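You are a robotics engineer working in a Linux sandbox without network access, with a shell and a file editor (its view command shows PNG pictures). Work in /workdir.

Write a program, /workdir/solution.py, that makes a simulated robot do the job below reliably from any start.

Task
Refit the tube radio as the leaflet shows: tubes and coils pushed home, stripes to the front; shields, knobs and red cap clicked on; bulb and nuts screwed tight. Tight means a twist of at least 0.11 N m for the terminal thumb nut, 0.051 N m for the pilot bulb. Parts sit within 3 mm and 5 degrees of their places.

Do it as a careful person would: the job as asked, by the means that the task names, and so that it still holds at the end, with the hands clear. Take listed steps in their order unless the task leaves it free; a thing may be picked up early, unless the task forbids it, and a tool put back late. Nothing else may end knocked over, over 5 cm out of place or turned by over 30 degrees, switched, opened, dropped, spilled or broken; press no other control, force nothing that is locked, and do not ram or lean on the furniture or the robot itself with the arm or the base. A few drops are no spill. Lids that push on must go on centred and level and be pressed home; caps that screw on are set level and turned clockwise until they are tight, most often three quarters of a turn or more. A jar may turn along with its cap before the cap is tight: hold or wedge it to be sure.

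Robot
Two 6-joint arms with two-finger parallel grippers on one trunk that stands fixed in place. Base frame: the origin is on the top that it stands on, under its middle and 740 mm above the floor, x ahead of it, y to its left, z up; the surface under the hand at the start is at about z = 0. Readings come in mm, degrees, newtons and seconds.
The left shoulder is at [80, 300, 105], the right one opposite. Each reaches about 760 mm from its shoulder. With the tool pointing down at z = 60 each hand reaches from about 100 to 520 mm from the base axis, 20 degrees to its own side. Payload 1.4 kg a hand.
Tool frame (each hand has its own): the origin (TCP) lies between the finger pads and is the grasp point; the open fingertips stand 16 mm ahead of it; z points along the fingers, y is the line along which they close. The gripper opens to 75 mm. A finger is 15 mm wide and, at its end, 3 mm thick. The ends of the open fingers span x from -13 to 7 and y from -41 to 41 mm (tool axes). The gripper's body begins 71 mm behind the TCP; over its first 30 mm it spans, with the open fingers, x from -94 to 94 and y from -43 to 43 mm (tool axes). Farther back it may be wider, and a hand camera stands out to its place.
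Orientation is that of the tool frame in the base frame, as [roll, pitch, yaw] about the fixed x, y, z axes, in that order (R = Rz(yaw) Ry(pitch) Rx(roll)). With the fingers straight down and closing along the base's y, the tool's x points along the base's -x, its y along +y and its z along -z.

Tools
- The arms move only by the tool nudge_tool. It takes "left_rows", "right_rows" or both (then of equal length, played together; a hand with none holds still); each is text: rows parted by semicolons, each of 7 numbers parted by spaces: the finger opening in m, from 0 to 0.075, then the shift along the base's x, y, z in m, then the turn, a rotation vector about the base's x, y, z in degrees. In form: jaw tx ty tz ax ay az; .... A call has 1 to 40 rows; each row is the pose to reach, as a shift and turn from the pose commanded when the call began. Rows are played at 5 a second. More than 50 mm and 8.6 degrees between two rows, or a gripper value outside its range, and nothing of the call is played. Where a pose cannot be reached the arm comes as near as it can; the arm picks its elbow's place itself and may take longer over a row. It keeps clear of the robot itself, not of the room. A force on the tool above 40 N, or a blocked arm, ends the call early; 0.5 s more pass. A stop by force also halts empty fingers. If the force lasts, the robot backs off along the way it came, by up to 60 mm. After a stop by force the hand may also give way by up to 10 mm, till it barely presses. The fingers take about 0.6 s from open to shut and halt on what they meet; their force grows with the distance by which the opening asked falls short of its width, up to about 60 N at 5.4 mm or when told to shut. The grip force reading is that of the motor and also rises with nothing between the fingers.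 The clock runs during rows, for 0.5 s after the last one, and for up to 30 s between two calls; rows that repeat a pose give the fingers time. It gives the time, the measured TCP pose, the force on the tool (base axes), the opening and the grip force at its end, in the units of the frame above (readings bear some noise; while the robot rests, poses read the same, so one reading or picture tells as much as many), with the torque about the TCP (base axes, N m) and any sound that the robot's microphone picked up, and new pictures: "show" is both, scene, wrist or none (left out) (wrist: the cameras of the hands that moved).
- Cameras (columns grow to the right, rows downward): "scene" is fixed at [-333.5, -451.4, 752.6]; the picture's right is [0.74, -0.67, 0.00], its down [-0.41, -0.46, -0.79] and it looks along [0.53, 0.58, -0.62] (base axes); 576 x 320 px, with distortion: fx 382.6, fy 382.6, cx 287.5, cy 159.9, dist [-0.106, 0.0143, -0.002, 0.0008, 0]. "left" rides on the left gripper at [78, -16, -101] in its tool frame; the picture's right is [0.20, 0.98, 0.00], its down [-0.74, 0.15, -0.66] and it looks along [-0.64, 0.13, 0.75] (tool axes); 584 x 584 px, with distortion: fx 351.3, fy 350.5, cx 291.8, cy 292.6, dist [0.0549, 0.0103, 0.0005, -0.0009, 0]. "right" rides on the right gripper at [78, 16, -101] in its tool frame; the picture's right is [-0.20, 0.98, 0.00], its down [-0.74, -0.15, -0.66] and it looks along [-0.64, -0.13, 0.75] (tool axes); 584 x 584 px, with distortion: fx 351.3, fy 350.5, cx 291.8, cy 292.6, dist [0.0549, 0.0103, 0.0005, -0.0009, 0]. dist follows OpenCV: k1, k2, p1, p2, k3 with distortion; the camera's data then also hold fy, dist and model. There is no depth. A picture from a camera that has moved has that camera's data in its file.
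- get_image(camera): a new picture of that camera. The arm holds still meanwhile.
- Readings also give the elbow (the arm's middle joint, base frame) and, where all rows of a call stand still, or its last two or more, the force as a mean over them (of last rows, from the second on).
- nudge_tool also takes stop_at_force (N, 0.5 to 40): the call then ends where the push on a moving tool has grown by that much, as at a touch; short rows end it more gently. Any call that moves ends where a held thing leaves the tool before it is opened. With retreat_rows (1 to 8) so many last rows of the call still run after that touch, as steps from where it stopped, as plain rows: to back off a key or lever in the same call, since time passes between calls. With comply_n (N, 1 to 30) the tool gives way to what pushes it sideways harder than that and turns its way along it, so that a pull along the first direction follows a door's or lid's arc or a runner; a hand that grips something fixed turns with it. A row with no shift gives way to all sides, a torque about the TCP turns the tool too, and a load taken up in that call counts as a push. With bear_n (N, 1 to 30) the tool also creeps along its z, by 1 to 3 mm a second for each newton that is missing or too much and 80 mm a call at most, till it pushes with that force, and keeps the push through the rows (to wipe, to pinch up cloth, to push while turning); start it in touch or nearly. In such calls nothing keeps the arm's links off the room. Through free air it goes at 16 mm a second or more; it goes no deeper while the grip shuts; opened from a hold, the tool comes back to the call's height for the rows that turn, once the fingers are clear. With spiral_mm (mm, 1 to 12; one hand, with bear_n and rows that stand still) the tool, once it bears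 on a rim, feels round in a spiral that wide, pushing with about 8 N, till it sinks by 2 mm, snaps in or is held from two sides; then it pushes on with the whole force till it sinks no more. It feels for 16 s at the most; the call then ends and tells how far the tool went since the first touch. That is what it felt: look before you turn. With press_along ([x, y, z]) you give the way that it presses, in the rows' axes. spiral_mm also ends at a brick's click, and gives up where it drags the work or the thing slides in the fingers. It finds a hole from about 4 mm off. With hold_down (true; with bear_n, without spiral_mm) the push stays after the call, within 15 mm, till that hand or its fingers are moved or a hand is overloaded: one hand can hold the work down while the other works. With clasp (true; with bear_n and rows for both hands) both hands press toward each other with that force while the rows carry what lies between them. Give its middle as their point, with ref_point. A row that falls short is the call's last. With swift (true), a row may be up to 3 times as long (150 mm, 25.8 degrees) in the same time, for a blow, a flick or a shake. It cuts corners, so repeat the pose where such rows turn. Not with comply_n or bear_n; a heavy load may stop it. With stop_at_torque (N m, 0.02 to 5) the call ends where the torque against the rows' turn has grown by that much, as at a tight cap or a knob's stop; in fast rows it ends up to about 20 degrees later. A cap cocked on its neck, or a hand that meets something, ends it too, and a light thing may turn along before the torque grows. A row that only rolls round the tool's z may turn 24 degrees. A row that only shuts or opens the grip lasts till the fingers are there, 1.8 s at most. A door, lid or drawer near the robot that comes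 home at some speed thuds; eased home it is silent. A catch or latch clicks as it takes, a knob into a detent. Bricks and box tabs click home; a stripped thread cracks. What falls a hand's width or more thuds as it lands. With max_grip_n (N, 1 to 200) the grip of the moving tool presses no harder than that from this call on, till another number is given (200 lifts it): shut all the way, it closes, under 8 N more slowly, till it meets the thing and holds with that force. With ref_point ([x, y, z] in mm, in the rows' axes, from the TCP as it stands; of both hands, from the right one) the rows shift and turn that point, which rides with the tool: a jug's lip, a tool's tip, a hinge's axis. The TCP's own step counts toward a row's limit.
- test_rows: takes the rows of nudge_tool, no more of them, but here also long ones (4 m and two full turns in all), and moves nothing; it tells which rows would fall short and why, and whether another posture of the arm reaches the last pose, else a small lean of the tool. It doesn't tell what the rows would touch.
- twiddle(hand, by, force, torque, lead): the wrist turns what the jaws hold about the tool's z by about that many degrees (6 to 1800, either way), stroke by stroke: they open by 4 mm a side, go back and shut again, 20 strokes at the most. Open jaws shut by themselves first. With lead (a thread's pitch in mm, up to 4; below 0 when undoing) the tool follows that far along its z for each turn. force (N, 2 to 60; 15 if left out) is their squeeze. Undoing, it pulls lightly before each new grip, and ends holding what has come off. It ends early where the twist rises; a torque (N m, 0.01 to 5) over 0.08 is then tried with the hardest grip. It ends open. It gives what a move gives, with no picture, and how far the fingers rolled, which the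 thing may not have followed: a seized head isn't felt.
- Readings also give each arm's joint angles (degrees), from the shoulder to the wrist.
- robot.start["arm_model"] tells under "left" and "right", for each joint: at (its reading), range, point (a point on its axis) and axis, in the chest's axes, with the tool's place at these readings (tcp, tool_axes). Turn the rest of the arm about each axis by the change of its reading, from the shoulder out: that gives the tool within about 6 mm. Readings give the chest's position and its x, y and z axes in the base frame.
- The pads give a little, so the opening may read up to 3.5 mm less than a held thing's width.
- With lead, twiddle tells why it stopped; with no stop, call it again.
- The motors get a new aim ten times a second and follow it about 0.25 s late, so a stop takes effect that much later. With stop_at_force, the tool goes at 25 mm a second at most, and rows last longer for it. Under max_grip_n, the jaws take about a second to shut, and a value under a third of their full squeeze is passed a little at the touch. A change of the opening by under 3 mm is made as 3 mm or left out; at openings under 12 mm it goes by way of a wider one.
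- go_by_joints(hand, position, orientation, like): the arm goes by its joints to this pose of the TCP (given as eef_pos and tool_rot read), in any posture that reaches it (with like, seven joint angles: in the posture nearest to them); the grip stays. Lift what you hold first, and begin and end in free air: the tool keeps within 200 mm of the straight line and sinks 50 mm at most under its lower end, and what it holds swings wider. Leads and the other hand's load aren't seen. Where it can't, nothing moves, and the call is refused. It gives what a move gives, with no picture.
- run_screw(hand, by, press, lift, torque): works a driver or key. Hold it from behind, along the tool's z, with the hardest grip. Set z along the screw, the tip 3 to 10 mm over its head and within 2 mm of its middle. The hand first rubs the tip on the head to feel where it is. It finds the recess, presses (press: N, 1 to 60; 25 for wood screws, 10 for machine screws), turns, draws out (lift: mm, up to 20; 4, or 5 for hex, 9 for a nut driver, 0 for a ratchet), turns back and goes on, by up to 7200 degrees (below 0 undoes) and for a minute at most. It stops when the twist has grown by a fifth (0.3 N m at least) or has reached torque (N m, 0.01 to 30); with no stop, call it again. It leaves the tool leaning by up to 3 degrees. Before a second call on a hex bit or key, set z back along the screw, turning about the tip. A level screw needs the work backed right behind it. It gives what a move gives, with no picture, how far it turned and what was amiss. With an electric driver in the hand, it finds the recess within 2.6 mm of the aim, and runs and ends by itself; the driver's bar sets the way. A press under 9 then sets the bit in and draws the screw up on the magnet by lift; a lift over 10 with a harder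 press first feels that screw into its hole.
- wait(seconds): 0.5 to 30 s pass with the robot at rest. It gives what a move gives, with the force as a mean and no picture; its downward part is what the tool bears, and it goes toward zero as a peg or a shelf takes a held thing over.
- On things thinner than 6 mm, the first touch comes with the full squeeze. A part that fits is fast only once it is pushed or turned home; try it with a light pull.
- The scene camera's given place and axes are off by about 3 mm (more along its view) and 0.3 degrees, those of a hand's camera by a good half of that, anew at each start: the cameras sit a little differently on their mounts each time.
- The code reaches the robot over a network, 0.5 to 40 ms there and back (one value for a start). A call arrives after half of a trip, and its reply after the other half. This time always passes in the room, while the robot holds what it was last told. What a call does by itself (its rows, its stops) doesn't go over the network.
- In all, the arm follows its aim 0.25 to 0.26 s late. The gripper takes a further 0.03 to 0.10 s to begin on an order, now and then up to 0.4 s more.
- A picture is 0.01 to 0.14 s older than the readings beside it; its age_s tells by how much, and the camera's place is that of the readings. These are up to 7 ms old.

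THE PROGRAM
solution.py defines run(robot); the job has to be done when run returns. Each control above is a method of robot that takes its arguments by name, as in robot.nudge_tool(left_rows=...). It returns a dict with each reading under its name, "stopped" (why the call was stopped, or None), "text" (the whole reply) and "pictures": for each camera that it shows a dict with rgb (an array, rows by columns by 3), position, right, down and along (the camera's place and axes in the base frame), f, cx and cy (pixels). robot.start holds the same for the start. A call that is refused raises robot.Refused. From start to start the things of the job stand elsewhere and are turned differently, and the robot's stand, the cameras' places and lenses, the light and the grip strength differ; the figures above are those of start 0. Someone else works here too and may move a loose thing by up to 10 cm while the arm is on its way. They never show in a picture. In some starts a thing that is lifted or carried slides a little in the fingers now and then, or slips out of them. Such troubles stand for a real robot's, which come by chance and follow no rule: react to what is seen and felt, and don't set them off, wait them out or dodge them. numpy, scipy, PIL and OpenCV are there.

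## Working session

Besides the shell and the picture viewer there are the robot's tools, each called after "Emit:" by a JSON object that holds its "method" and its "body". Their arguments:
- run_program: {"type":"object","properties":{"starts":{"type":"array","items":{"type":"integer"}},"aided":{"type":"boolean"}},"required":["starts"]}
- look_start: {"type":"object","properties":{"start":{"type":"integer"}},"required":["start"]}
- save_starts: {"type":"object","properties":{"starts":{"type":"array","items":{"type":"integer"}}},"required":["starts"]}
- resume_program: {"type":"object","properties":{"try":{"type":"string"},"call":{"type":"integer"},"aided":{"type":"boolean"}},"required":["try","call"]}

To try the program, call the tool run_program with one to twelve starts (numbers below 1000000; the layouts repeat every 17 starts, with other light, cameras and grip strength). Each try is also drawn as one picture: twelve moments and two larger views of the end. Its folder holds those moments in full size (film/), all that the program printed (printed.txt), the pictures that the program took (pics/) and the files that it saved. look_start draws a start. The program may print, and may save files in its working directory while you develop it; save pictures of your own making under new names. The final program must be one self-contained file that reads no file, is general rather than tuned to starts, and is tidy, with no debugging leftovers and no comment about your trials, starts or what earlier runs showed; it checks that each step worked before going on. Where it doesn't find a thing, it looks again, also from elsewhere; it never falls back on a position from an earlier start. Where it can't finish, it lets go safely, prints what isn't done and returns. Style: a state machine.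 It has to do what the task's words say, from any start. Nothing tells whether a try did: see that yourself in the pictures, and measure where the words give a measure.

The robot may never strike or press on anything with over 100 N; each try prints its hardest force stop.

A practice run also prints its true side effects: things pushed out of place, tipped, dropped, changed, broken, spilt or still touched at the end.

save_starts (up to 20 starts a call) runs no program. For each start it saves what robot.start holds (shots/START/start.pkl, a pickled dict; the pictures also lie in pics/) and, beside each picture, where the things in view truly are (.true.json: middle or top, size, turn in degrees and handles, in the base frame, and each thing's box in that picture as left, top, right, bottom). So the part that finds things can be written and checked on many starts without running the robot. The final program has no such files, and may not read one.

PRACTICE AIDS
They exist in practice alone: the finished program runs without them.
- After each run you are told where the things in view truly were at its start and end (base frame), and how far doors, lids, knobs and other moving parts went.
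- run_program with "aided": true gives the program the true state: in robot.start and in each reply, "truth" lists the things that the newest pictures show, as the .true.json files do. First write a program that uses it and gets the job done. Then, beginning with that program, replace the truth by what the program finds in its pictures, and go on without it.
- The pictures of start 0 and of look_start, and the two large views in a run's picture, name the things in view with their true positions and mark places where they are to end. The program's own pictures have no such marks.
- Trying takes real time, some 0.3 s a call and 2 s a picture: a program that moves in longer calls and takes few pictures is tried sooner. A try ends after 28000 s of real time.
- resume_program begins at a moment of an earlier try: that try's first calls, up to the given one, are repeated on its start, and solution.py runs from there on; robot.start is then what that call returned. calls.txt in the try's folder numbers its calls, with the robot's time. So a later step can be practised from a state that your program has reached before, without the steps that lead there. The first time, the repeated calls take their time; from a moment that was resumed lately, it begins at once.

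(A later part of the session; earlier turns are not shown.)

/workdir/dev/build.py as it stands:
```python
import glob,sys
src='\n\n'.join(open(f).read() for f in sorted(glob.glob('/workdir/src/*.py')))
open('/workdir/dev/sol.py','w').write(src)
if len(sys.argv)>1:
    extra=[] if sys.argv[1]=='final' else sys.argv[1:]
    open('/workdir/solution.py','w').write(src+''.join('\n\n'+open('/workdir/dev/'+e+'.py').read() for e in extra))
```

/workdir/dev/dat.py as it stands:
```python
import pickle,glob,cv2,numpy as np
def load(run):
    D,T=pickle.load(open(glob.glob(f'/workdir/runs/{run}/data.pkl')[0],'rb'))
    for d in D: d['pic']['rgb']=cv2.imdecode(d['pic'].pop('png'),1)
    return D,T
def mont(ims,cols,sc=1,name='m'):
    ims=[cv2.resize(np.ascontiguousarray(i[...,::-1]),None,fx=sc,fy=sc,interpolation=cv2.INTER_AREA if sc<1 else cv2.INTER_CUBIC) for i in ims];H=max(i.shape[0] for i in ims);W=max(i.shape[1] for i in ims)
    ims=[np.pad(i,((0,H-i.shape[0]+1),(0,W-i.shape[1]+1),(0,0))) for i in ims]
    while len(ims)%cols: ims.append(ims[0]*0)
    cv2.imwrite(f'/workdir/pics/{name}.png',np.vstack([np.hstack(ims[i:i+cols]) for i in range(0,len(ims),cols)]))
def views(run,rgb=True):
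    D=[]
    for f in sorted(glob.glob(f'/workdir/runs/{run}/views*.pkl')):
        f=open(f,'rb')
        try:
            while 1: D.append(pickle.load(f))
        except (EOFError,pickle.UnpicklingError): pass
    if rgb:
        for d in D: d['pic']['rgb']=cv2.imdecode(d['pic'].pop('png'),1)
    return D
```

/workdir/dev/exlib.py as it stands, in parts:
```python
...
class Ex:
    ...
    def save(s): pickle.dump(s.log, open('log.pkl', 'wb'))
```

View /workdir/pics/late144.png

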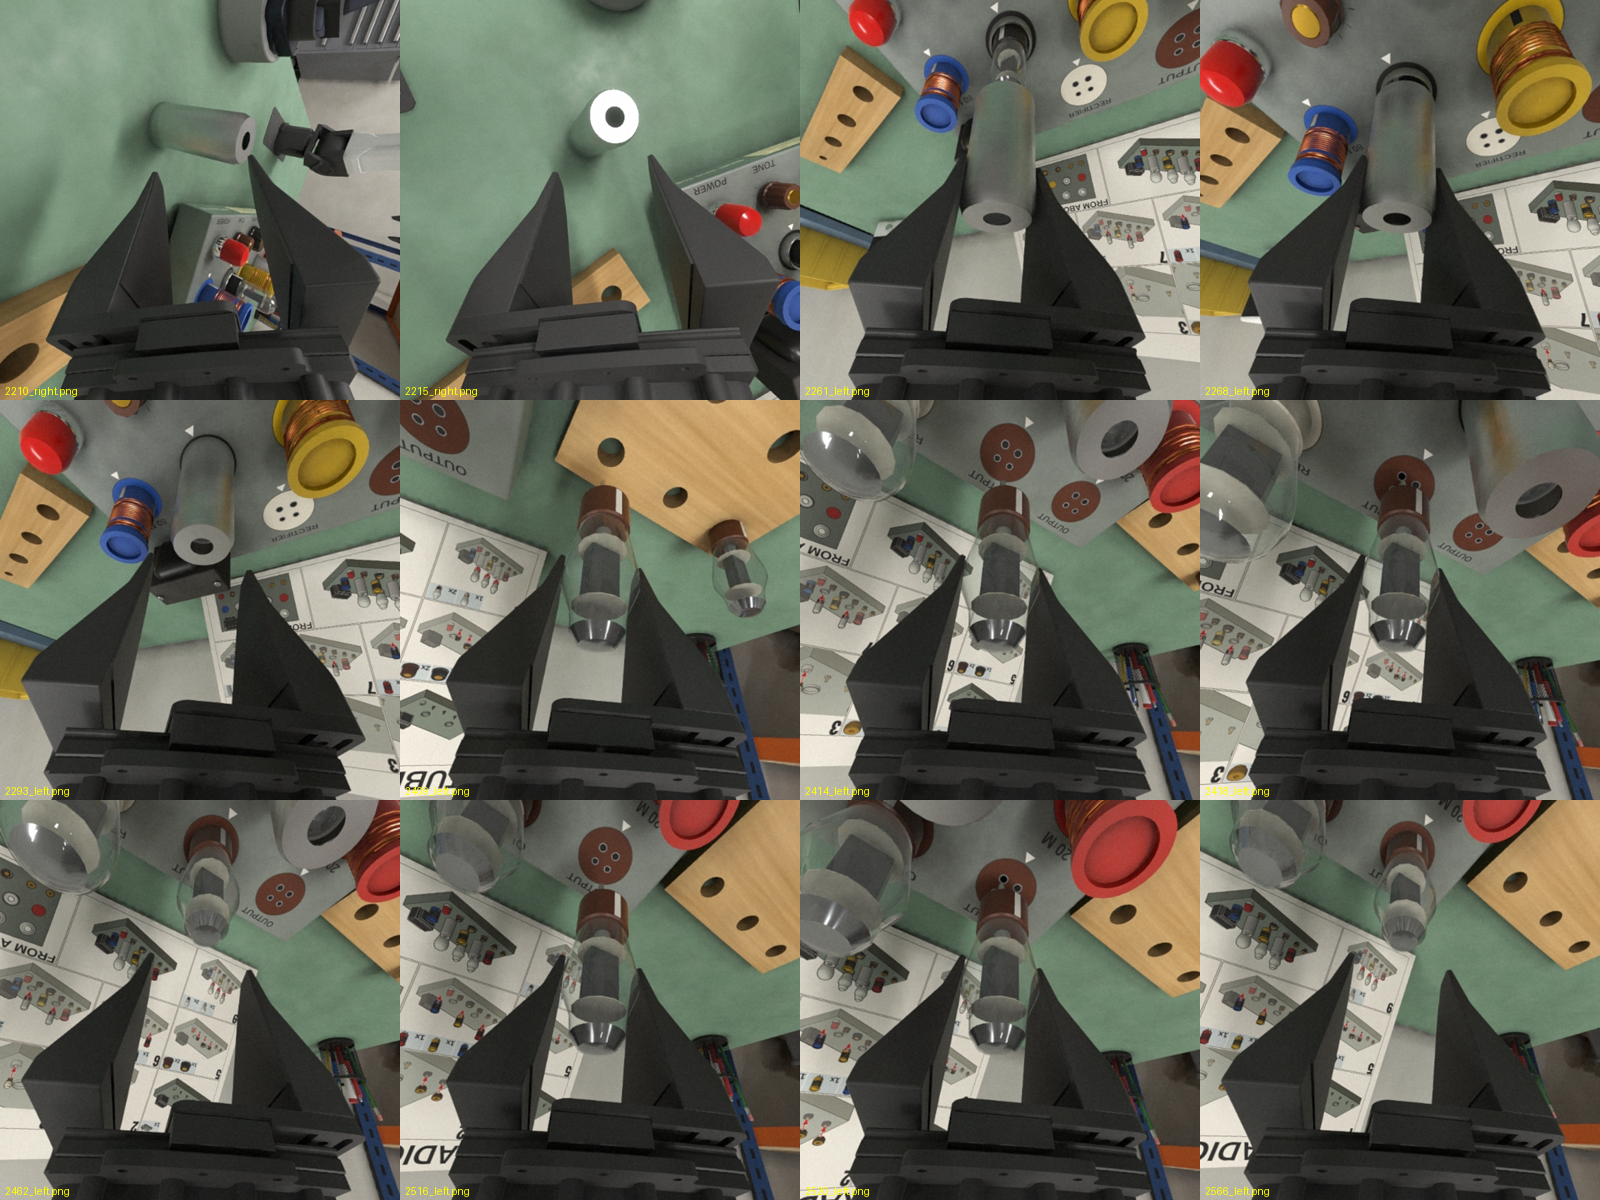

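Emit:
{"method": "run_program", "body": {"starts": [143,145,146,147,148,149,156]}}

```text
start 143: the program ran to its end; ended at 2089 s after 2498 calls; force stops 1, the hardest at 40 N; side effects: none; picture: runs/038_start143/film.png
truly, at the start (base frame, mm): terminal thumb nut middle [228.0, 301.0, 7.0], turned 7.0 degrees; terminal thumb nut middle [147.0, 119.0, 7.0], turned -71.0 degrees; pilot bulb middle [346.0, -472.0, 8.0], turned -62.0 degrees; small knob middle [290.0, -473.0, 10.0], turned -33.0 degrees; large knob middle [171.0, -376.0, 10.0], turned 62.0 degrees; small knob middle [315.0, -557.0, 10.0], turned 170.0 degrees; red coil middle [465.0, -349.0, 41.0], turned -103.0 degrees; yellow coil middle [452.0, -408.0, 41.0], turned -103.0 degrees; blue coil middle [479.0, -291.0, 41.0], turned -103.0 degrees; slim tube middle [302.0, 311.0, 50.0], turned -91.0 degrees; slim tube middle [301.0, 241.0, 50.0], turned -91.0 degrees; tube shield middle [168.0, -503.0, 20.0], turned 128.0 degrees; tube shield middle [144.0, -123.0, 20.0], turned 79.0 degrees; power tube middle [373.0, 346.0, 62.0], turned -91.0 degrees; power tube middle [371.0, 206.0, 62.0], turned -91.0 degrees; rectifier tube middle [372.0, 276.0, 63.0], turned -91.0 degrees
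truly, at the end (base frame, mm): terminal thumb nut middle [257.0, 62.0, 63.0], turned -119.0 degrees; red bulb cap middle [257.0, -188.0, 70.0], turned 139.0 degrees; small knob middle [257.0, -128.0, 63.0], turned -33.0 degrees; large knob middle [257.0, -64.0, 63.0], turned -168.0 degrees; small knob middle [257.0, 2.0, 63.0], turned 169.0 degrees; red coil middle [323.0, 100.0, 71.0], turned -89.0 degrees; yellow coil middle [323.0, -40.0, 71.0], turned -90.0 degrees; blue coil middle [323.0, -180.0, 71.0], turned -90.0 degrees; tube shield middle [323.0, -110.0, 91.0], turned -171.0 degrees; tube shield middle [323.0, 30.0, 91.0], turned 137.0 degrees; power tube middle [391.0, 90.0, 92.0], turned -90.0 degrees; power tube middle [392.0, 15.0, 92.0], turned -90.0 degrees; rectifier tube middle [392.0, -65.0, 94.0], turned -90.0 degrees; tube holder middle [337.0, 276.0, 10.0], turned -91.0 degrees; coil holder middle [460.0, -374.0, 10.0], turned -103.0 degrees
FASTEN: stopped in row 2 (left hand): the force on the tool passed its limit at 40 N (the readings are from after the stop); the commanded pose is now the measured one.
The radio is refitted.

start 145: the program ran to its end; ended at 2071 s after 2439 calls; force stops 0; side effects: none; picture: runs/038_start145/film.png
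truly, at the start (base frame, mm): terminal thumb nut middle [478.0, 251.0, 7.0], turned -2.0 degrees; terminal thumb nut middle [97.0, 452.0, 7.0], turned 172.0 degrees; red bulb cap middle [112.0, -82.0, 14.0], turned -133.0 degrees; large knob middle [267.0, -135.0, 10.0], turned 57.0 degrees; small knob middle [228.0, -52.0, 10.0], turned 35.0 degrees; blue coil middle [404.0, 5.0, 41.0], turned -89.0 degrees; slim tube middle [241.0, 634.0, 50.0], turned -81.0 degrees; slim tube middle [252.0, 565.0, 50.0], turned -81.0 degrees; tube shield middle [143.0, 35.0, 20.0], turned -28.0 degrees; tube shield middle [379.0, -269.0, 20.0], turned 30.0 degrees; power tube middle [305.0, 679.0, 62.0], turned -81.0 degrees; power tube middle [327.0, 541.0, 62.0], turned -81.0 degrees; rectifier tube middle [316.0, 610.0, 63.0], turned -81.0 degrees; radio chassis middle [325.0, 260.0, 53.0], turned -90.0 degrees; leaflet middle [610.0, 336.0, 133.0], turned -88.0 degrees; speaker middle [630.0, -300.0, 80.0], turned -102.0 degrees
truly, at the end (base frame, mm): terminal thumb nut middle [257.0, 412.0, 63.0], turned -150.0 degrees; terminal thumb nut middle [257.0, 362.0, 63.0], turned 136.0 degrees; red bulb cap middle [257.0, 112.0, 70.0], turned -178.0 degrees; small knob middle [257.0, 172.0, 63.0], turned 142.0 degrees; large knob middle [257.0, 236.0, 63.0], turned 127.0 degrees; small knob middle [257.0, 302.0, 63.0], turned 34.0 degrees; red coil middle [323.0, 400.0, 71.0], turned -91.0 degrees; yellow coil middle [323.0, 260.0, 71.0], turned -91.0 degrees; blue coil middle [323.0, 120.0, 71.0], turned -90.0 degrees; tube shield middle [323.0, 190.0, 91.0], turned 113.0 degrees; tube shield middle [323.0, 330.0, 91.0], turned 51.0 degrees; power tube middle [392.0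, 390.0, 92.0], turned -90.0 degrees; power tube middle [392.0, 315.0, 92.0], turned -90.0 degrees; rectifier tube middle [392.0, 235.0, 93.0], turned -90.0 degrees; radio chassis middle [325.0, 260.0, 53.0], turned -90.0 degrees; tube holder middle [281.0, 605.0, 10.0], turned -81.0 degrees
Looking from elsewhere, as there is no free way for the arm.
Looking from elsewhere, as there is no free way for the arm.
The radio is refitted.

start 146: the program ran to its end; ended at 2168 s after 2614 calls; force stops 0; side effects: none; picture: runs/038_start146/film.png
truly, at the start (base frame, mm): terminal thumb nut middle [474.0, 351.0, 7.0], turned 115.0 degrees; terminal thumb nut middle [128.0, 181.0, 7.0], turned -151.0 degrees; pilot bulb middle [266.0, -410.0, 8.0], turned -108.0 degrees; red bulb cap middle [283.0, -293.0, 14.0], turned -145.0 degrees; small knob middle [208.0, -279.0, 10.0], turned 2.0 degrees; red coil middle [406.0, -187.0, 41.0], turned -89.0 degrees; yellow coil middle [408.0, -247.0, 41.0], turned -89.0 degrees; slim tube middle [275.0, 494.0, 50.0], turned -56.0 degrees; slim tube middle [315.0, 436.0, 50.0], turned -56.0 degrees; tube shield middle [135.0, -26.0, 20.0], turned -125.0 degrees; tube shield middle [286.0, -204.0, 20.0], turned 5.0 degrees; power tube middle [313.0, 562.0, 62.0], turned -56.0 degrees; power tube middle [392.0, 446.0, 62.0], turned -56.0 degrees; rectifier tube middle [353.0, 504.0, 63.0], turned -56.0 degrees; coil holder middle [407.0, -212.0, 10.0], turned -89.0 degrees; radio chassis middle [325.0, 110.0, 53.0], turned -90.0 degrees
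truly, at the end (base frame, mm): red bulb cap middle [257.0, -38.0, 70.0], turned -112.0 degrees; small knob middle [257.0, 22.0, 63.0], turned 81.0 degrees; red coil middle [323.0, 250.0, 71.0], turned -89.0 degrees; blue coil middle [323.0, -30.0, 71.0], turned -91.0 degrees; tube shield middle [323.0, 180.0, 91.0], turned -29.0 degrees; power tube middle [392.0, 241.0, 92.0], turned -90.0 degrees; power tube middle [392.0, 165.0, 92.0], turned -90.0 degrees; rectifier tube middle [392.0, 85.0, 94.0], turned -90.0 degrees; tube holder middle [324.0, 485.0, 10.0], turned -56.0 degrees; coil holder middle [407.0, -212.0, 10.0], turned -89.0 degrees
The radio is refitted.

start 147: the program ran to its end; ended at 1485 s after 1288 calls; force stops 0; side effects: none; picture: runs/038_start147/film.png
truly, at the start (base frame, mm): terminal thumb nut middle [133.0, -47.0, 7.0], turned 123.0 degrees; pilot bulb middle [299.0, -654.0, 8.0], turned -120.0 degrees; red bulb cap middle [140.0, -606.0, 14.0], turned -83.0 degrees; large knob middle [415.0, -769.0, 10.0], turned -86.0 degrees; small knob middle [160.0, -764.0, 10.0], turned 129.0 degrees; red coil middle [379.0, -532.0, 41.0], turned -86.0 degrees; yellow coil middle [383.0, -592.0, 41.0], turned -86.0 degrees; blue coil middle [375.0, -472.0, 41.0], turned -86.0 degrees; slim tube middle [374.0, 135.0, 50.0], turned -115.0 degrees; slim tube middle [344.0, 72.0, 50.0], turned -115.0 degrees; tube shield middle [484.0, -675.0, 20.0], turned -110.0 degrees; tube shield middle [157.0, -512.0, 20.0], turned -103.0 degrees; power tube middle [452.0, 137.0, 62.0], turned -115.0 degrees; power tube middle [393.0, 10.0, 62.0], turned -115.0 degrees; rectifier tube middle [422.0, 74.0, 63.0], turned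 -115.0 degrees; pen middle [616.0, 345.0, 75.0], turned 29.0 degrees
truly, at the end (base frame, mm): terminal thumb nut middle [257.0, -88.0, 63.0], turned 153.0 degrees; terminal thumb nut middle [-36.0, -112.0, 7.0], turned -96.0 degrees; pilot bulb middle [299.0, -654.0, 8.0], turned -120.0 degrees; red bulb cap middle [140.0, -606.0, 14.0], turned -83.0 degrees; large knob middle [415.0, -769.0, 10.0], turned -86.0 degrees; small knob middle [160.0, -764.0, 10.0], turned 129.0 degrees; red coil middle [379.0, -532.0, 41.0], turned -86.0 degrees; yellow coil middle [383.0, -592.0, 41.0], turned -86.0 degrees; blue coil middle [375.0, -472.0, 41.0], turned -86.0 degrees; slim tube middle [344.0, 72.0, 50.0], turned -115.0 degrees; tube shield middle [484.0, -675.0, 20.0], turned -110.0 degrees; tube shield middle [157.0, -512.0, 20.0], turned -103.0 degrees; power tube middle [393.0, 10.0, 62.0], turned -115.0 degrees; rectifier tube middle [422.0, 74.0, 63.0], turned -115.0 degrees; coil holder middle [381.0, -557.0, 10.0], turned -86.0 degrees; radio chassis middle [325.0, -240.0, 53.0], turned -90.0 degrees
Looking from elsewhere, as there is no free way for the arm.
INSERT: stopped in row 5 (right hand): the held thing left the tool; the commanded pose is now the measured one.
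The thumb nut is not where it was.
PICK: the fingers missed the thumb nut.
The thumb nut is not where it was.
Looking from elsewhere, as there is no free way for the arm.
SEARCH: the thumb nut is not to be found.
Looking from elsewhere, as there is no free way for the arm.
SEARCH: the thumb nut is not to be found.
Not done: thumb nut, pilot bulb, red cap, large knob, small knob, small knob, blue coil, yellow coil, red coil, slim tube, slim tube, tube shield, tube shield, rectifier tube, power tube, power tube.

start 148: the program ran to its end; ended at 2220 s after 2656 calls; force stops 0; side effects: none; picture: runs/038_start148/film.png
truly, at the start (base frame, mm): terminal thumb nut middle [488.0, 247.0, 7.0], turned -123.0 degrees; pilot bulb middle [365.0, -319.0, 8.0], turned -27.0 degrees; red bulb cap middle [254.0, -21.0, 14.0], turned 51.0 degrees; small knob middle [127.0, 12.0, 10.0], turned -129.0 degrees; large knob middle [168.0, -105.0, 10.0], turned 84.0 degrees; small knob middle [324.0, -171.0, 10.0], turned 23.0 degrees; red coil middle [411.0, -132.0, 41.0], turned -88.0 degrees; yellow coil middle [412.0, -192.0, 41.0], turned -88.0 degrees; blue coil middle [409.0, -72.0, 41.0], turned -88.0 degrees; slim tube middle [189.0, 587.0, 50.0], turned -61.0 degrees; tube shield middle [504.0, -165.0, 20.0], turned 2.0 degrees; tube shield middle [532.0, -56.0, 20.0], turned -43.0 degrees; power tube middle [232.0, 652.0, 62.0], turned -61.0 degrees; radio chassis middle [325.0, 210.0, 53.0], turned -90.0 degrees; coil holder middle [411.0, -157.0, 10.0], turned -88.0 degrees; leaflet middle [619.0, 230.0, 133.0], turned -90.0 degrees
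truly, at the end (base frame, mm): terminal thumb nut middle [257.0, 362.0, 63.0], turned -180.0 degrees; terminal thumb nut middle [257.0, 312.0, 63.0], turned 2.0 degrees; red bulb cap middle [257.0, 62.0, 70.0], turned 169.0 degrees; small knob middle [257.0, 122.0, 63.0], turned 171.0 degrees; large knob middle [257.0, 186.0, 63.0], turned 81.0 degrees; small knob middle [257.0, 252.0, 63.0], turned 13.0 degrees; red coil middle [323.0, 350.0, 71.0], turned -91.0 degrees; yellow coil middle [323.0, 210.0, 71.0], turned -89.0 degrees; blue coil middle [323.0, 70.0, 71.0], turned -89.0 degrees; tube shield middle [323.0, 140.0, 91.0], turned -102.0 degrees; tube shield middle [323.0, 280.0, 91.0], turned -139.0 degrees; power tube middle [392.0, 340.0, 92.0], turned -90.0 degrees; power tube middle [391.0, 265.0, 92.0], turned -90.0 degrees; rectifier tube middle [391.0, 185.0, 93.0], turned -90.0 degrees; tube holder middle [236.0, 574.0, 10.0], turned -61.0 degrees; radio chassis middle [325.0, 210.0, 53.0], turned -90.0 degrees
Looking from elsewhere, as there is no free way for the arm.
SET_DOWN: the thumb nut sits awkwardly in the fingers.
The radio is refitted.

start 149: the program ran to its end; ended at 2098 s after 2491 calls; force stops 1, the hardest at 40 N; side effects: none; picture: runs/038_start149/film.png
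truly, at the start (base frame, mm): terminal thumb nut middle [137.0, 182.0, 7.0], turned 81.0 degrees; terminal thumb nut middle [435.0, 192.0, 7.0], turned 45.0 degrees; red bulb cap middle [317.0, -318.0, 14.0], turned -21.0 degrees; small knob middle [474.0, -537.0, 10.0], turned -86.0 degrees; large knob middle [510.0, -406.0, 10.0], turned -66.0 degrees; small knob middle [503.0, -338.0, 10.0], turned -10.0 degrees; red coil middle [414.0, -350.0, 41.0], turned -90.0 degrees; yellow coil middle [415.0, -410.0, 41.0], turned -90.0 degrees; blue coil middle [415.0, -290.0, 41.0], turned -90.0 degrees; slim tube middle [238.0, 303.0, 50.0], turned -94.0 degrees; tube shield middle [116.0, -123.0, 20.0], turned 104.0 degrees; tube shield middle [223.0, -294.0, 20.0], turned -30.0 degrees; power tube middle [311.0, 332.0, 62.0], turned -94.0 degrees; rectifier tube middle [305.0, 262.0, 63.0], turned -94.0 degrees; coil holder middle [415.0, -375.0, 10.0], turned -90.0 degrees; tube holder middle [270.0, 265.0, 10.0], turned -94.0 degrees
truly, at the end (base frame, mm): red bulb cap middle [257.0, -188.0, 70.0], turned 161.0 degrees; small knob middle [257.0, -128.0, 63.0], turned 74.0 degrees; large knob middle [257.0, -64.0, 63.0], turned -66.0 degrees; small knob middle [257.0, 2.0, 63.0], turned -11.0 degrees; red coil middle [323.0, 100.0, 71.0], turned -90.0 degrees; yellow coil middle [323.0, -40.0, 71.0], turned -91.0 degrees; blue coil middle [323.0, -180.0, 71.0], turned -91.0 degrees; slim tube middle [323.0, 30.0, 80.0], turned -90.0 degrees; tube shield middle [323.0, -110.0, 91.0], turned 63.0 degrees; tube shield middle [323.0, 30.0, 91.0], turned -163.0 degrees; power tube middle [391.0, 90.0, 92.0], turned -90.0 degrees; power tube middle [392.0,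 15.0, 92.0], turned -90.0 degrees; rectifier tube middle [391.0, -65.0, 94.0], turned -90.0 degrees; tube holder middle [270.0, 265.0, 10.0], turned -94.0 degrees; coil holder middle [415.0, -375.0, 10.0], turned -90.0 degrees
FASTEN: stopped in row 5 (left hand): the force on the tool passed its limit at 40 N (the readings are from after the stop); the commanded pose is now the measured one.
The radio is refitted.

start 156: the program ran to its end; ended at 2369 s after 2732 calls; force stops 1, the hardest at 40 N; side effects: none; picture: runs/038_start156/film.png
truly, at the start (base frame, mm): terminal thumb nut middle [386.0, 469.0, 7.0], turned -74.0 degrees; terminal thumb nut middle [223.0, 423.0, 7.0], turned -162.0 degrees; red bulb cap middle [125.0, -34.0, 14.0], turned 8.0 degrees; large knob middle [268.0, -431.0, 10.0], turned -162.0 degrees; small knob middle [272.0, -275.0, 10.0], turned 0.0 degrees; red coil middle [380.0, -327.0, 41.0], turned -93.0 degrees; yellow coil middle [376.0, -387.0, 41.0], turned -93.0 degrees; blue coil middle [383.0, -267.0, 41.0], turned -93.0 degrees; slim tube middle [390.0, 306.0, 50.0], turned -88.0 degrees; slim tube middle [393.0, 236.0, 50.0], turned -88.0 degrees; tube shield middle [529.0, -436.0, 20.0], turned -133.0 degrees; tube shield middle [162.0, -195.0, 20.0], turned 95.0 degrees; power tube middle [459.0, 344.0, 62.0], turned -88.0 degrees; power tube middle [465.0, 204.0, 62.0], turned -88.0 degrees; rectifier tube middle [462.0, 274.0, 63.0], turned -88.0 degrees; tube holder middle [427.0, 273.0, 10.0], turned -88.0 degrees
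truly, at the end (base frame, mm): terminal thumb nut middle [257.0, 62.0, 63.0], turned 150.0 degrees; red bulb cap middle [257.0, -188.0, 70.0], turned 131.0 degrees; small knob middle [257.0, 2.0, 63.0], turned 48.0 degrees; large knob middle [257.0, -64.0, 63.0], turned -162.0 degrees; small knob middle [257.0, -128.0, 63.0], turned 0.0 degrees; red coil middle [323.0, 100.0, 71.0], turned -90.0 degrees; yellow coil middle [323.0, -40.0, 71.0], turned -90.0 degrees; blue coil middle [323.0, -180.0, 71.0], turned -91.0 degrees; tube shield middle [323.0, -110.0, 91.0], turned -164.0 degrees; tube shield middle [323.0, 30.0, 91.0], turned 165.0 degrees; power tube middle [392.0, 90.0, 92.0], turned -90.0 degrees; power tube middle [392.0, 15.0, 92.0], turned -90.0 degrees; rectifier tube middle [392.0, -65.0, 94.0], turned -90.0 degrees; coil holder middle [378.0, -352.0, 10.0], turned -93.0 degrees; tube holder middle [426.0, 273.0, 10.0], turned -88.0 degrees
FASTEN: stopped in row 5 (left hand): the force on the tool passed its limit at 40 N (the readings are from after the stop); the commanded pose is now the measured one.
The radio is refitted.
```

View /workdir/runs/038_start147/film.png

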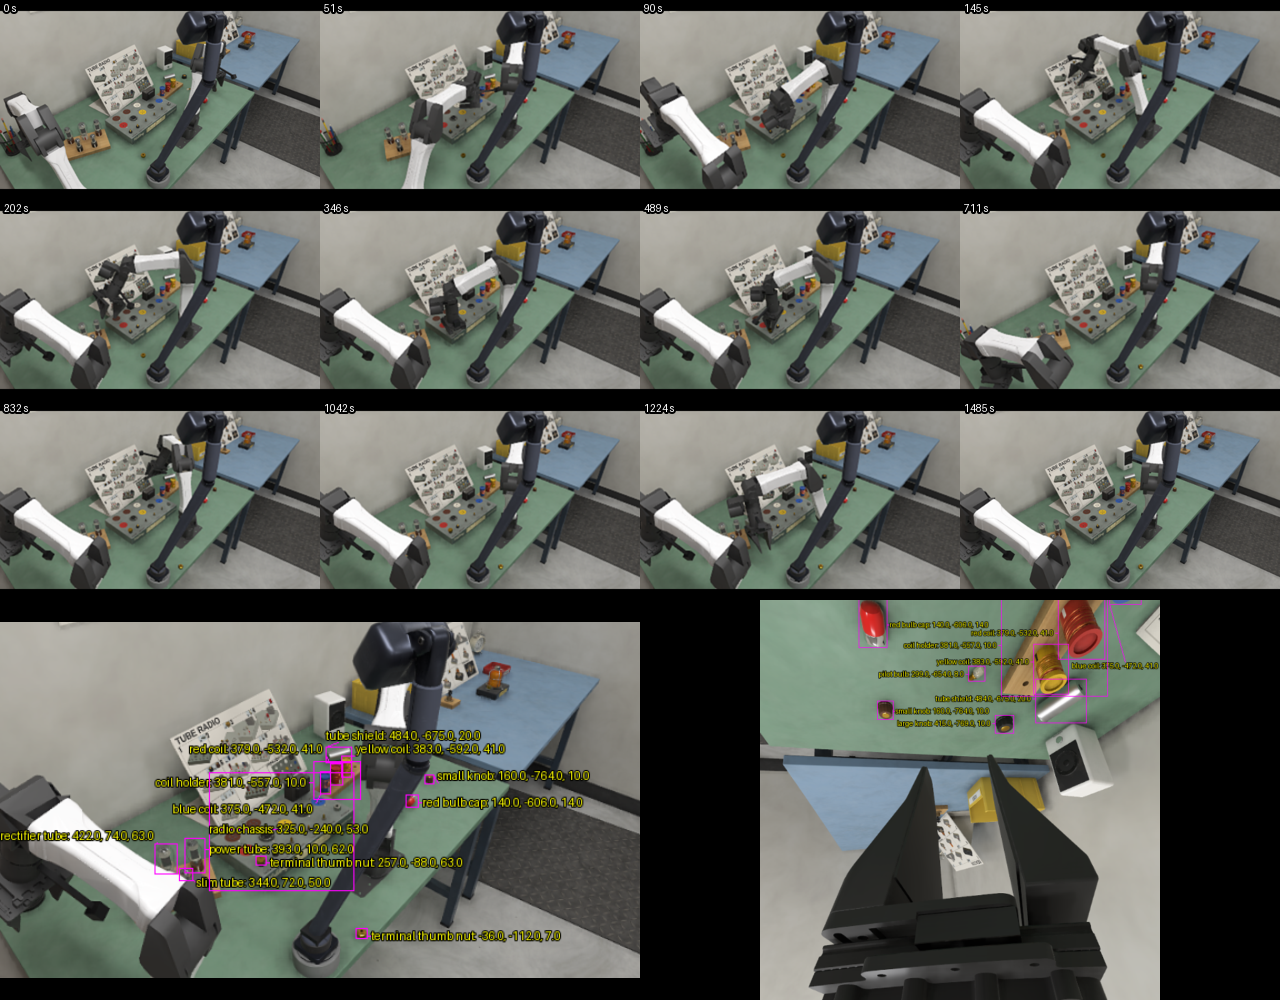

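```bash
cd /workdir/runs/038_start147; cat printed.txt | cut -c1-200; grep -v test_rows calls.txt | head -3; ls pics/*.png | xargs -n1 basename | sort -n | tr '\n' ' '; cd ../../dev; ls; cat hook.py kk.py hook3.py vw.py
```

```text
Looking from elsewhere, as there is no free way for the arm.
INSERT: stopped in row 5 (right hand): the held thing left the tool; the commanded pose is now the measured one.
The thumb nut is not where it was.
PICK: the fingers missed the thumb nut.
The thumb nut is not where it was.
Looking from elsewhere, as there is no free way for the arm.
SEARCH: the thumb nut is not to be found.
Looking from elsewhere, as there is no free way for the arm.
SEARCH: the thumb nut is not to be found.
Not done: thumb nut, pilot bulb, red cap, large knob, small knob, small knob, blue coil, yellow coil, red coil, slim tube, slim tube, tube shield, tube shield, rectifier tube, power tube, power tube.
3 1.8 s nudge_tool
6 3.7 s nudge_tool
9 5.5 s nudge_tool
000_left.png 000_right.png 000_scene.png 018_left.png 024_left.png 029_left.png 038_right.png 044_right.png 049_right.png 058_left.png 064_left.png 069_left.png 075_left.png 081_left.png 086_left.png 092_left.png 097_left.png 103_left.png 109_left.png 114_left.png 120_left.png 129_right.png 135_right.png 140_right.png 146_right.png 151_right.png 157_right.png 163_right.png 168_right.png 174_right.png 179_right.png 185_right.png 190_right.png 199_left.png 209_right.png 214_right.png 219_right.png 225_right.png 230_right.png 236_right.png 241_right.png 246_right.png 252_right.png 257_right.png 266_left.png 271_left.png 276_left.png 282_left.png 290_right.png 296_right.png 304_left.png 313_right.png 318_right.png 327_left.png 332_left.png 343_right.png 354_right.png 363_right.png 368_right.png 372_right.png 413_right.png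 434_right.png 454_right.png 468_right.png 482_right.png 499_right.png 513_right.png 533_right.png 546_right.png 560_right.png 579_right.png 596_right.png 608_right.png 616_left.png 625_right.png 632_right.png 643_right.png 651_right.png 661_right.png 670_left.png 675_left.png 680_left.png 690_right.png 698_right.png 715_left.png 720_left.png 728_right.png 737_left.png 742_left.png 747_left.png 752_left.png 757_left.png 765_right.png 770_right.png 779_left.png 787_right.png 792_right.png 797_right.png 802_right.png 811_left.png 816_left.png 824_right.png 829_right.png 834_right.png 839_right.png 844_right.png 849_right.png 854_right.png 859_right.png 864_right.png 870_right.png 878_left.png 883_left.png 888_left.png 893_left.png 898_left.png 903_left.png 908_left.png 916_right.png 921_right.png 927_right.png 932_right.png 938_right.png 943_right.png 951_left.png 956_left.png 965_right.png 970_right.png 975_right.png 980_right.png 985_right.png 991_right.png 996_right.png 1001_right.png 1006_right.png 1011_right.png 1017_right.png 1025_left.png 1033_right.png 1041_left.png 1046_left.png 1055_right.png 1063_left.png 1071_right.png 1076_right.png 1082_right.png 1087_right.png 1092_right.png 1097_right.png 1102_right.png 1107_right.png 1112_right.png 1121_left.png 1129_right.png 1134_right.png 1139_right.png 1144_right.png 1149_right.png 1154_right.png 1159_right.png 1164_right.png 1169_right.png 1174_right.png 1182_left.png 1187_left.png 1192_left.png 1197_left.png 1206_right.png 1211_right.png 1219_left.png 1227_right.png 1232_right.png 1237_right.png 1242_right.png 1248_right.png 1253_right.png 1258_right.png 1266_left.png 1274_right.png 1282_left.png 1291_right.png 1296_right.png 1301_right.png 1306_right.png 1311_right.png 1316_right.png 1322_right.png 1327_right.png 1332_right.png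 1337_right.png 1342_right.png 1347_right.png CAL.pkl
LAY.pkl
O.pkl
R.pkl
aid.py
an1.py
an2.py
ba.py
ba2.py
build.py
c1.py
c2.py
c3.py
cal.py
cal2.py
cap1.py
dat.py
dbg.py
e1.py
ed.py
ei.py
ex1.py
ex10.py
ex11.py
ex12.py
ex13.py
ex14.py
ex15.py
ex16.py
ex2.py
ex3.py
ex4.py
ex5.py
ex6.py
ex7.py
ex8.py
ex9.py
exlib.py
fake.py
final_pre026.py
fl.py
fl2.py
hook.py
hook2.py
hook3.py
hv.py
ins.py
ins2.py
insp
kin.py
kin0.py
kk.py
lay.py
ly.py
ly2.py
m1.py
m2.py
m3.py
m4.py
m5.py
m6.py
m7.py
mech.py
mk_held.py
mk_insp.py
ml.py
mont.py
mv.py
off.py
off1.py
p1.py
p2.py
p3.py
q.py
q1.py
q2.py
q3.py
q4.py
q5.py
q6.py
q7.py
q8.py
rect.py
rect2.py
res.py
res.txt
rp.py
rp2.py
s1.py
s2.py
s3.py
s4.py
sec.sh
seqs
sh1.py
sh2.py
sh3.py
sh4.py
sh5.py
sh6.py
sh7.py
sl.py
smoke.py
sol.py
src_024
src_026
src_028
src_033
src_034
src_035
src_037
t1.py
t10.py
t11.py
t12.py
t2.py
t3.py
t4.py
t5.py
t6.py
t7.py
t8.py
t9.py
tight.py
v1.py
v2.py
vw.py
x1.py
import pickle, time, os
np.set_printoptions(precision=1, suppress=True, linewidth=170)
cv2.setNumThreads(0)
F = open('log.txt', 'w'); TR = {}; TAG = ['']; NV = [0]
def pr(*a): print(*a, file=F, flush=True)
_look = Arm.look
def look(a):
    v = _look(a); r = a.reply; p = dict(r['pictures'][a.hand]); v.truth = r.get('truth') or []
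    for t in v.truth: TR[t['name'], tuple(t['centre'])] = t
    p['png'] = cv2.imencode('.png', p.pop('rgb'))[1]
    PICS = open(f'views{NV[0]//30:02d}.pkl', 'ab')
    pickle.dump(dict(tag=TAG[0], hand=a.hand, joints=a.joints.copy(), width=a.width, pic=p, truth=v.truth, mount=a.model.given_mount, values=a.model.values, gains=a.gains, clock=r['clock']), PICS); PICS.close()
    v.number = NV[0]; NV[0] += 1
    return v
Arm.look = look
K = {k.name: k for k, _ in STEPS}; K['terminal thumb nut'] = NUT; K['red bulb cap'] = CAP
WW = [np.eye(4)]; JOB = [None]; T0 = time.time()
def f1(x): return re.sub(r' +', ' ', np.array2string(np.asarray(x, float), precision=1, suppress_small=True, separator=' ')).replace('[ ', '[').replace(' ]', ']')
def after(cls, name):
    def deco(g):
        f = getattr(cls, name)
        def w(s, *a, **k):
            pre = (s.hold.copy(), s.target.copy(), s.anchor.copy()) if hasattr(s, 'hold') else None; r = f(s, *a, **k); g(s, r, pre, *a, **k); return r
        setattr(cls, name, w)
    return deco
def clock(): return round(max(a.reply['clock'] for a in JOB[0].bench.arms))
LASTV = [None]
@after(Arm, 'look')
def _(a, v, pre): LASTV[0] = v
def truth_of(kind, frame):
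    t = [t for t in LASTV[0].truth if K.get(t['name']) is kind]
    if not t: return ''
    m = placed(frame, kind.middle); t = min(t, key=lambda t: length(placed(WW[0], t['centre'])-m))
    return f"T{f1(placed(WW[0], t['centre'])-m)} y{t['yaw']:.0f}/{wrapped(heading(frame[:3,0])-90):.0f} t{t['tilt']}/{angle_between(frame[:3,2],UP):.0f}"
HELD = open('held.pkl', 'wb')
def keep(k, F): pickle.dump((LASTV[0].number, k.name, F), HELD); HELD.flush()
@after(Grip, 'measure')
def _(g, m, pre, v):
    pr('  meas', v.number, f1(twist_between(inverse(pre[0]), inverse(g.hold))), f'{m.share:.2f}/{m.found:.0f}', truth_of(g.kind, g.frame), 'SLIP'*bool(length((inverse(pre[2])-inverse(g.anchor))[:3, 3]) > .01)); keep(g.kind, g.frame)
@after(Grip, 'refit')
def _(g, s, pre, *a): pr('  refit', LASTV[0].number, f1(twist_between(pre[1], g.target)), f'{s:.2f}', g.part.stripe_seen, truth_of(g.kind, g.target)); keep(g.kind, g.target)
@after(Grip, 'line_up')
def _(g, r, pre, *a): pr('  line', f1(r), 'trim', f1(g.arm.trim), clock())
@after(Grip, 'sight')
def _(g, r, pre, home): pr('  plate', f1(twist_between(home, g.target)))
@after(Grip, 'push')
def _(g, r, pre, f): pr('   push', f, f1(twist_between(g.target, g.frame)[:5]), f1(g.arm.force), g.arm.heard)
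@after(Grip, 'feel')
def _(g, r, pre, reach, w): pr('  feel', reach, w, f1(twist_between(g.target, g.frame)[:3]))
@after(Grip, 'close')
def _(g, r, pre, *a): pr('  close', f1(twist_between(inverse(pre[0]), inverse(g.hold))), g.arm.width, 'trim', f1(g.arm.trim))
@after(Arm, 'send')
def _(a, r, pre, aims, **k):
    if 'stop_at_torque' in k: g = JOB[0].grip; pr('   stroke', LASTV[0].number, len(aims), f'h {g.height:.1f} w {a.width}', a.torque.tolist(), r[:18], truth_of(g.kind, g.target))
    elif r: pr('  STOP', a.hand, r[:200], f1(a.joints), f1(a.force))
    if not r and a.aim is not aims[-1]: pr('  SHORT', a.hand, f1(twist_between(a.aim, aims[-1])), f1(a.joints))
    if a.reply.get('heard'): pr('  heard', a.reply['heard'])
@after(Arm, 'refused_leg')
def _(a, r, pre, w):
    if r is not None: pr('  refused', a.hand, f1(w[r]), f1(w[r+1]))
@after(Bench, 'gauge')
def _(b, r, pre, p, home, v): pr('  gauge', v.number, r and round(r, 1), truth_of(p.kind, home)); keep(p.kind, shifted(home, (r or 0)*UP))
@after(Bench, 'look_at')
def _(b, v, pre, t, *a, **k): pr('   look', f1(t), v and (v.number, v.model.hand, f1(v.eye-t)))
@after(Bench, 'inspect')
def _(b, p, pre, old, **k):
    pr('  insp', LASTV[0].number, f'{old.sureness:.2f}', p and (round(float(p.sureness), 2), f1(p.middle-old.middle), truth_of(p.kind, p.frame))); keep(old.kind, (p or old).frame)
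@after(Bench, 'seek_stripe')
def _(b, r, pre, p): pr('  stripe', LASTV[0].number, p.stripe_seen, truth_of(p.kind, p.frame))
@after(Bench, 'find_radio')
def _(b, r, pre):
    T = pickle.load(open('/workdir/dev/LAY.pkl', 'rb'))[int(os.getcwd().split('start')[1]) % 17]
    c = [t['centre'] for t in T if t['name'] == 'radio chassis'][0]; WW[0] = b.chassis@inverse(pose((c[0]+2, c[1], 50))); WW.append(T)
OLD = [[]]
@after(Bench, 'take_stock')
def _(b, r, pre, *a):
    def err(p): return min([length(placed(WW[0], t['centre'])-p.middle) for t in WW[1] if K.get(t['name']) is p.kind])
    def name(p): return ''.join(w[:3] for w in p.kind.name.split())+f'{p.sureness*100:.0f}'+(f'!{f1(p.middle.round())}' if err(p) > 9 else '')+'^'*bool(p.frame[2, 2] < -.7)
    pr('  stock', *['+'+name(p) for p in b.parts if p not in OLD[0]], *['-'+name(p) for p in OLD[0] if p not in b.parts], 'missing', [k.name for k in b.missing()]); OLD[0] = list(b.parts)
class Pk(pickle.Pickler):
    def persistent_id(s, o):
        if isinstance(o, tuple) and len(o) == 2 and isinstance(o[0], Kind): return f'STEPS[{STEPS.index(o)}]'
        if isinstance(o, Kind): return f'K[{o.name!r}]'
        if o is JOB[0].robot: return 'ROBOT'
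        if isinstance(o, View): return 'None'
        if isinstance(o, type) and globals().get(o.__name__) is o: return o.__name__
NS = [0]; LIMIT = [9000, 14]
def wrap_state(name):
    f = getattr(Job, name)
    def w(j):
        JOB[0] = j; TAG[0] = name; t = time.process_time()
        if name in ('choose', 'plan'):
            NS[0] += 1; os.makedirs('st', exist_ok=True)
            for a in j.bench.arms: a.reply = {k: v for k, v in a.reply.items() if k != 'pictures'}
            with open(f'st/{NS[0]}.pkl', 'wb') as o: Pk(o).dump((j, WW))
        pr(f' {name.upper()}', f's{NS[0]}'*(name in ('choose', 'plan')), max(a.reply['clock'] for a in j.bench.arms), f'real {time.time()-T0:.0f} cpu {t:.0f}')
        if time.time()-T0 > LIMIT[0] or sum(j.troubles.values()) > LIMIT[1]: pr('ABORT'); return State.DONE
        try: r = f(j)
        except Exception as e: pr('TROUBLE', name, j.step and j.kind.name, repr(e)[:200]); raise
        if name == 'plan' and j.grip: h = j.grip.hold; pr('MOVE', j.kind.name, clock(), f'cost {COST[0]:.1f}', j.grip.arm.hand, 'pitch', round(np.degrees(np.arctan2(-h[2, 0], -h[2, 2]))), f1(j.part.middle), '->', f1(j.grip.move.goal[:3, 3]), j.grip.move.to_socket, f'wider {j.grip.move.opening-j.kind.opening:.0f} cpu {time.process_time()-t:.1f}')
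        if name == 'check' and r is State.CHOOSE: pr('DONE', len(j.done), j.kind.name, clock(), j.part.fast, truth_of(j.kind, j.home))
        if name == 'survey': b = j.bench; pickle.dump((b.chassis, {a.hand: (a.model.values, a.model.covariance) for a in b.arms}, []), open('cal.pkl', 'wb')); pr('stand', f1((b.stand-WW[0])[:2, 3]), 'clutter', [(f1(c.frame[:2, 3]), f1(c.half[:2])) for c in b.clutter], 'leaflet', f1(b.fixtures[-1].half), 'holders', [f1(h.half[:2]) for h in b.holders])
        return r
    setattr(Job, name, w)
for s_ in State:
    if s_.name != 'DONE': wrap_state(s_.name.lower())
COST = [0]
@after(Planner, 'next_move')
def _(p, r, pre): COST[0] = r and r.cost
@after(Planner, 'objection')
def _(p, r, pre, e):
    if r: a, t, o = p.hand_at(e); pr('   objection', r, *map(int, e), f1(a.room(a.model.joints(t), [], o)[1]))
@after(Grip, 'touched')
def _(g, r, pre, m): pr('  touched', f1((g.frame-g.arm.tool@inverse(pre[0]))[:3, 3]))
def load_job(path, robot):
    class U(pickle.Unpickler):
        def persistent_load(s, i): return robot if i == 'ROBOT' else eval(i)
    j, w = U(open(path, 'rb')).load(); WW[:] = w; j.bench.views = []; JOB[0] = j
    j.bench.__dict__.setdefault('strays', set()); j.bench.__dict__.setdefault('phantoms', [])
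    return j
from dat import *
import sys
ims=[]
for a in sys.argv[1:]:
    r,ns=a.split(':');D=views(r.replace('_','_start'),False)
    for n in ns.split(','):
        d=D[int(n)];im=np.ascontiguousarray(cv2.imdecode(d['pic']['png'],1));cv2.putText(im,f'{r} {n}',(4,20),0,.7,(255,255,0),2);ims.append(im);print(r,n,d['hand'],d['joints'].round(),d['tag'])
mont(ims,4 if len(ims)>3 else len(ims),.62 if len(ims)>3 else .8,name='vw')
```

```bash
cd /workdir/dev; cat > pm.py <<'E'
import sys,glob
from PIL import Image,ImageDraw
run=sys.argv[1];lo,hi=map(int,sys.argv[2:4])
fs=sorted(glob.glob(f'/workdir/runs/{run.replace("_","_start")}/pics/*.png'),key=lambda f:int(f.split('/')[-1].split('_')[0]))
fs=[f for f in fs if lo<=int(f.split('/')[-1].split('_')[0])<=hi]
S=int(sys.argv[4]) if len(sys.argv)>4 else 360
W=Image.new('RGB',(S*4,S*((len(fs)+3)//4)))
for i,f in enumerate(fs):
    im=Image.open(f).convert('RGB').resize((S,S));ImageDraw.Draw(im).text((5,S-15),f.split('/')[-1],fill='yellow');W.paste(im,(S*(i%4),S*(i//4)))
W.save('/workdir/pics/pm.png')
E
python pm.py 038_147 625 728
```

```text
(no output)
```

View /workdir/pics/pm.png

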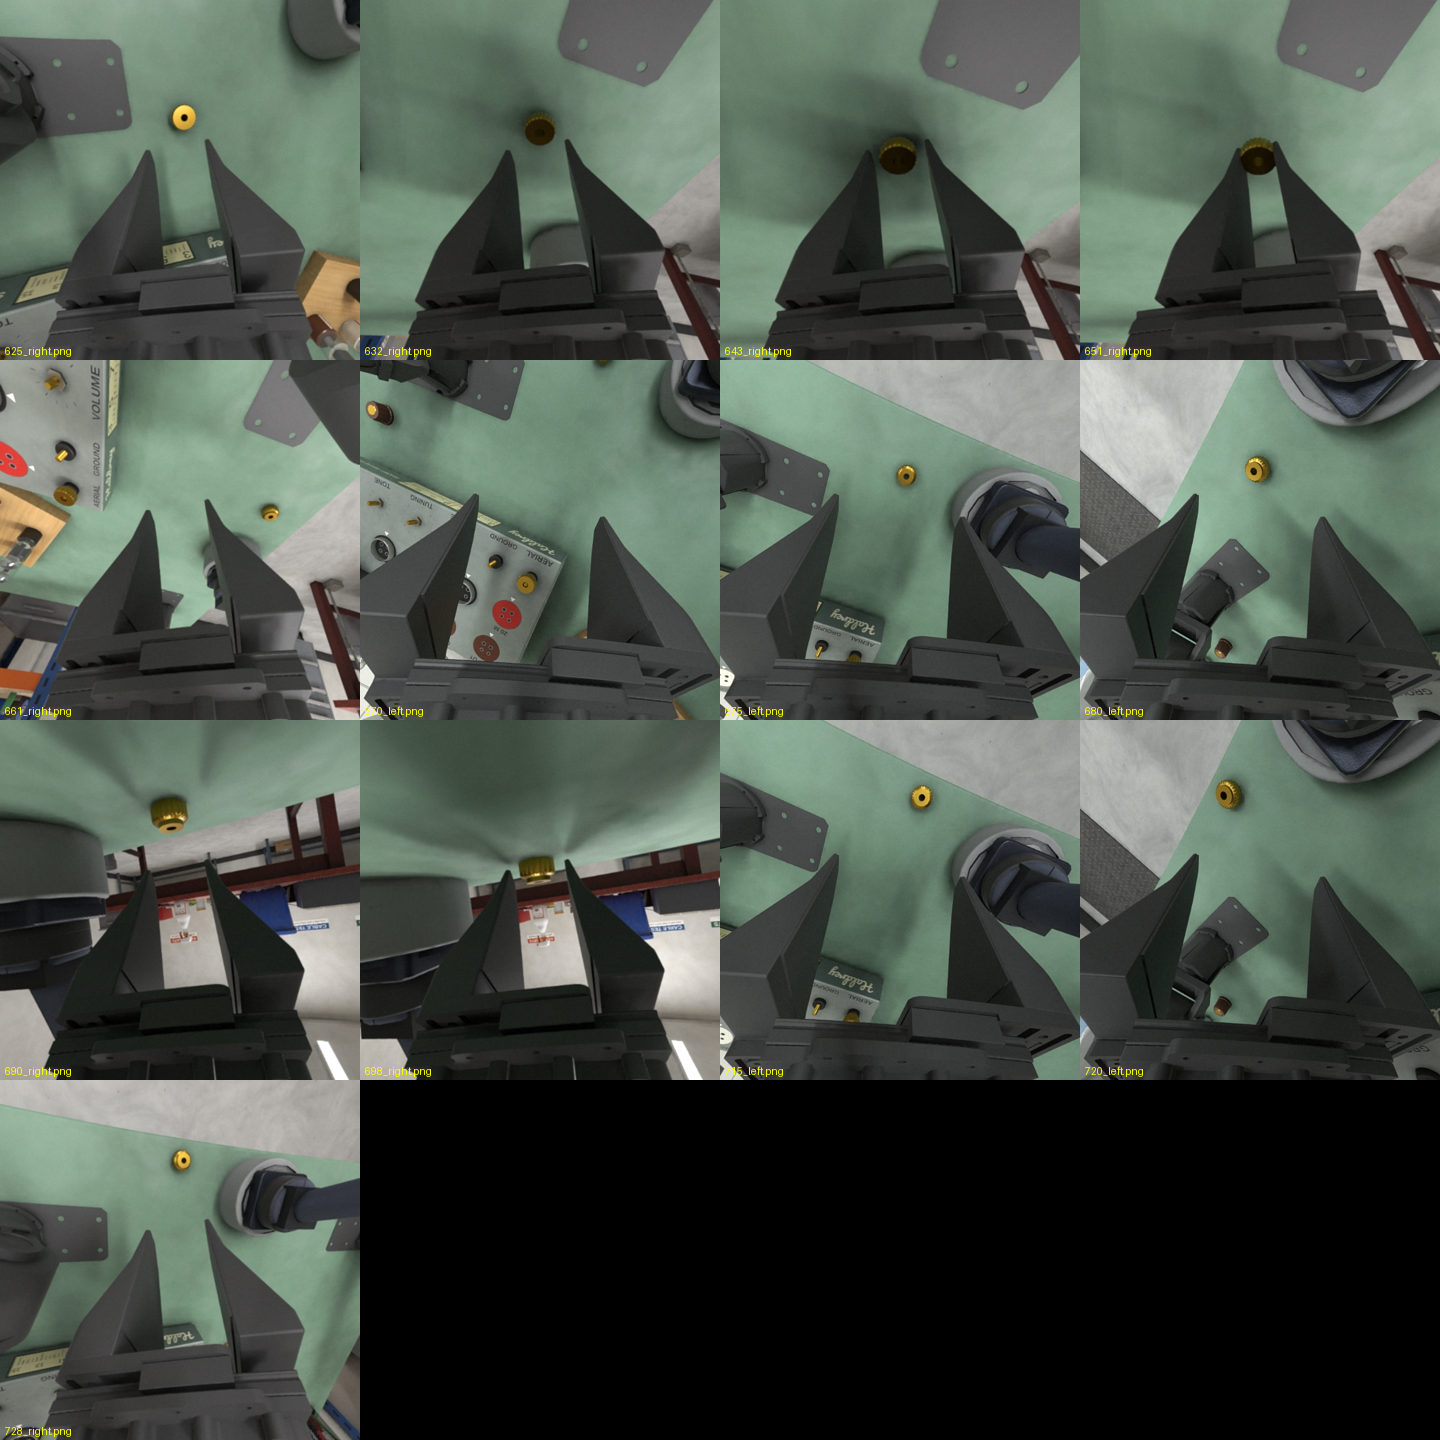

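```bash
cd /workdir/dev; cp ../solution.py final_037.py; sed -i 's/if o is JOB\[0\].robot: return .ROBOT./if o is JOB[0].bench.arms[0].robot: return "ROBOT"\n        if o is JOB[0].failures: return "(Trouble,)"/' hook3.py; grep -n ROBOT hook3.py; grep -hE "^MOVE thumb nut" ../runs/0[23]*/log.txt | awk '$9>70||$9<-70' | head -30; grep -lE "^MOVE (thumb nut|small knob|large knob).* pitch -?1[0-9][0-9] " ../runs/0[23]*/log.txt; echo "LIMIT[1]=2" > lim.py; python build.py hook kk hook3 lim
```

```text
68:        if o is JOB[0].bench.arms[0].robot: return "ROBOT"
102:        def persistent_load(s, i): return robot if i == 'ROBOT' else eval(i)
MOVE thumb nut 332 cost 15.1 left pitch -90 [453.8 224.6 10.9] -> [73. 620. 11.1] False wider 0 cpu 1.7
```

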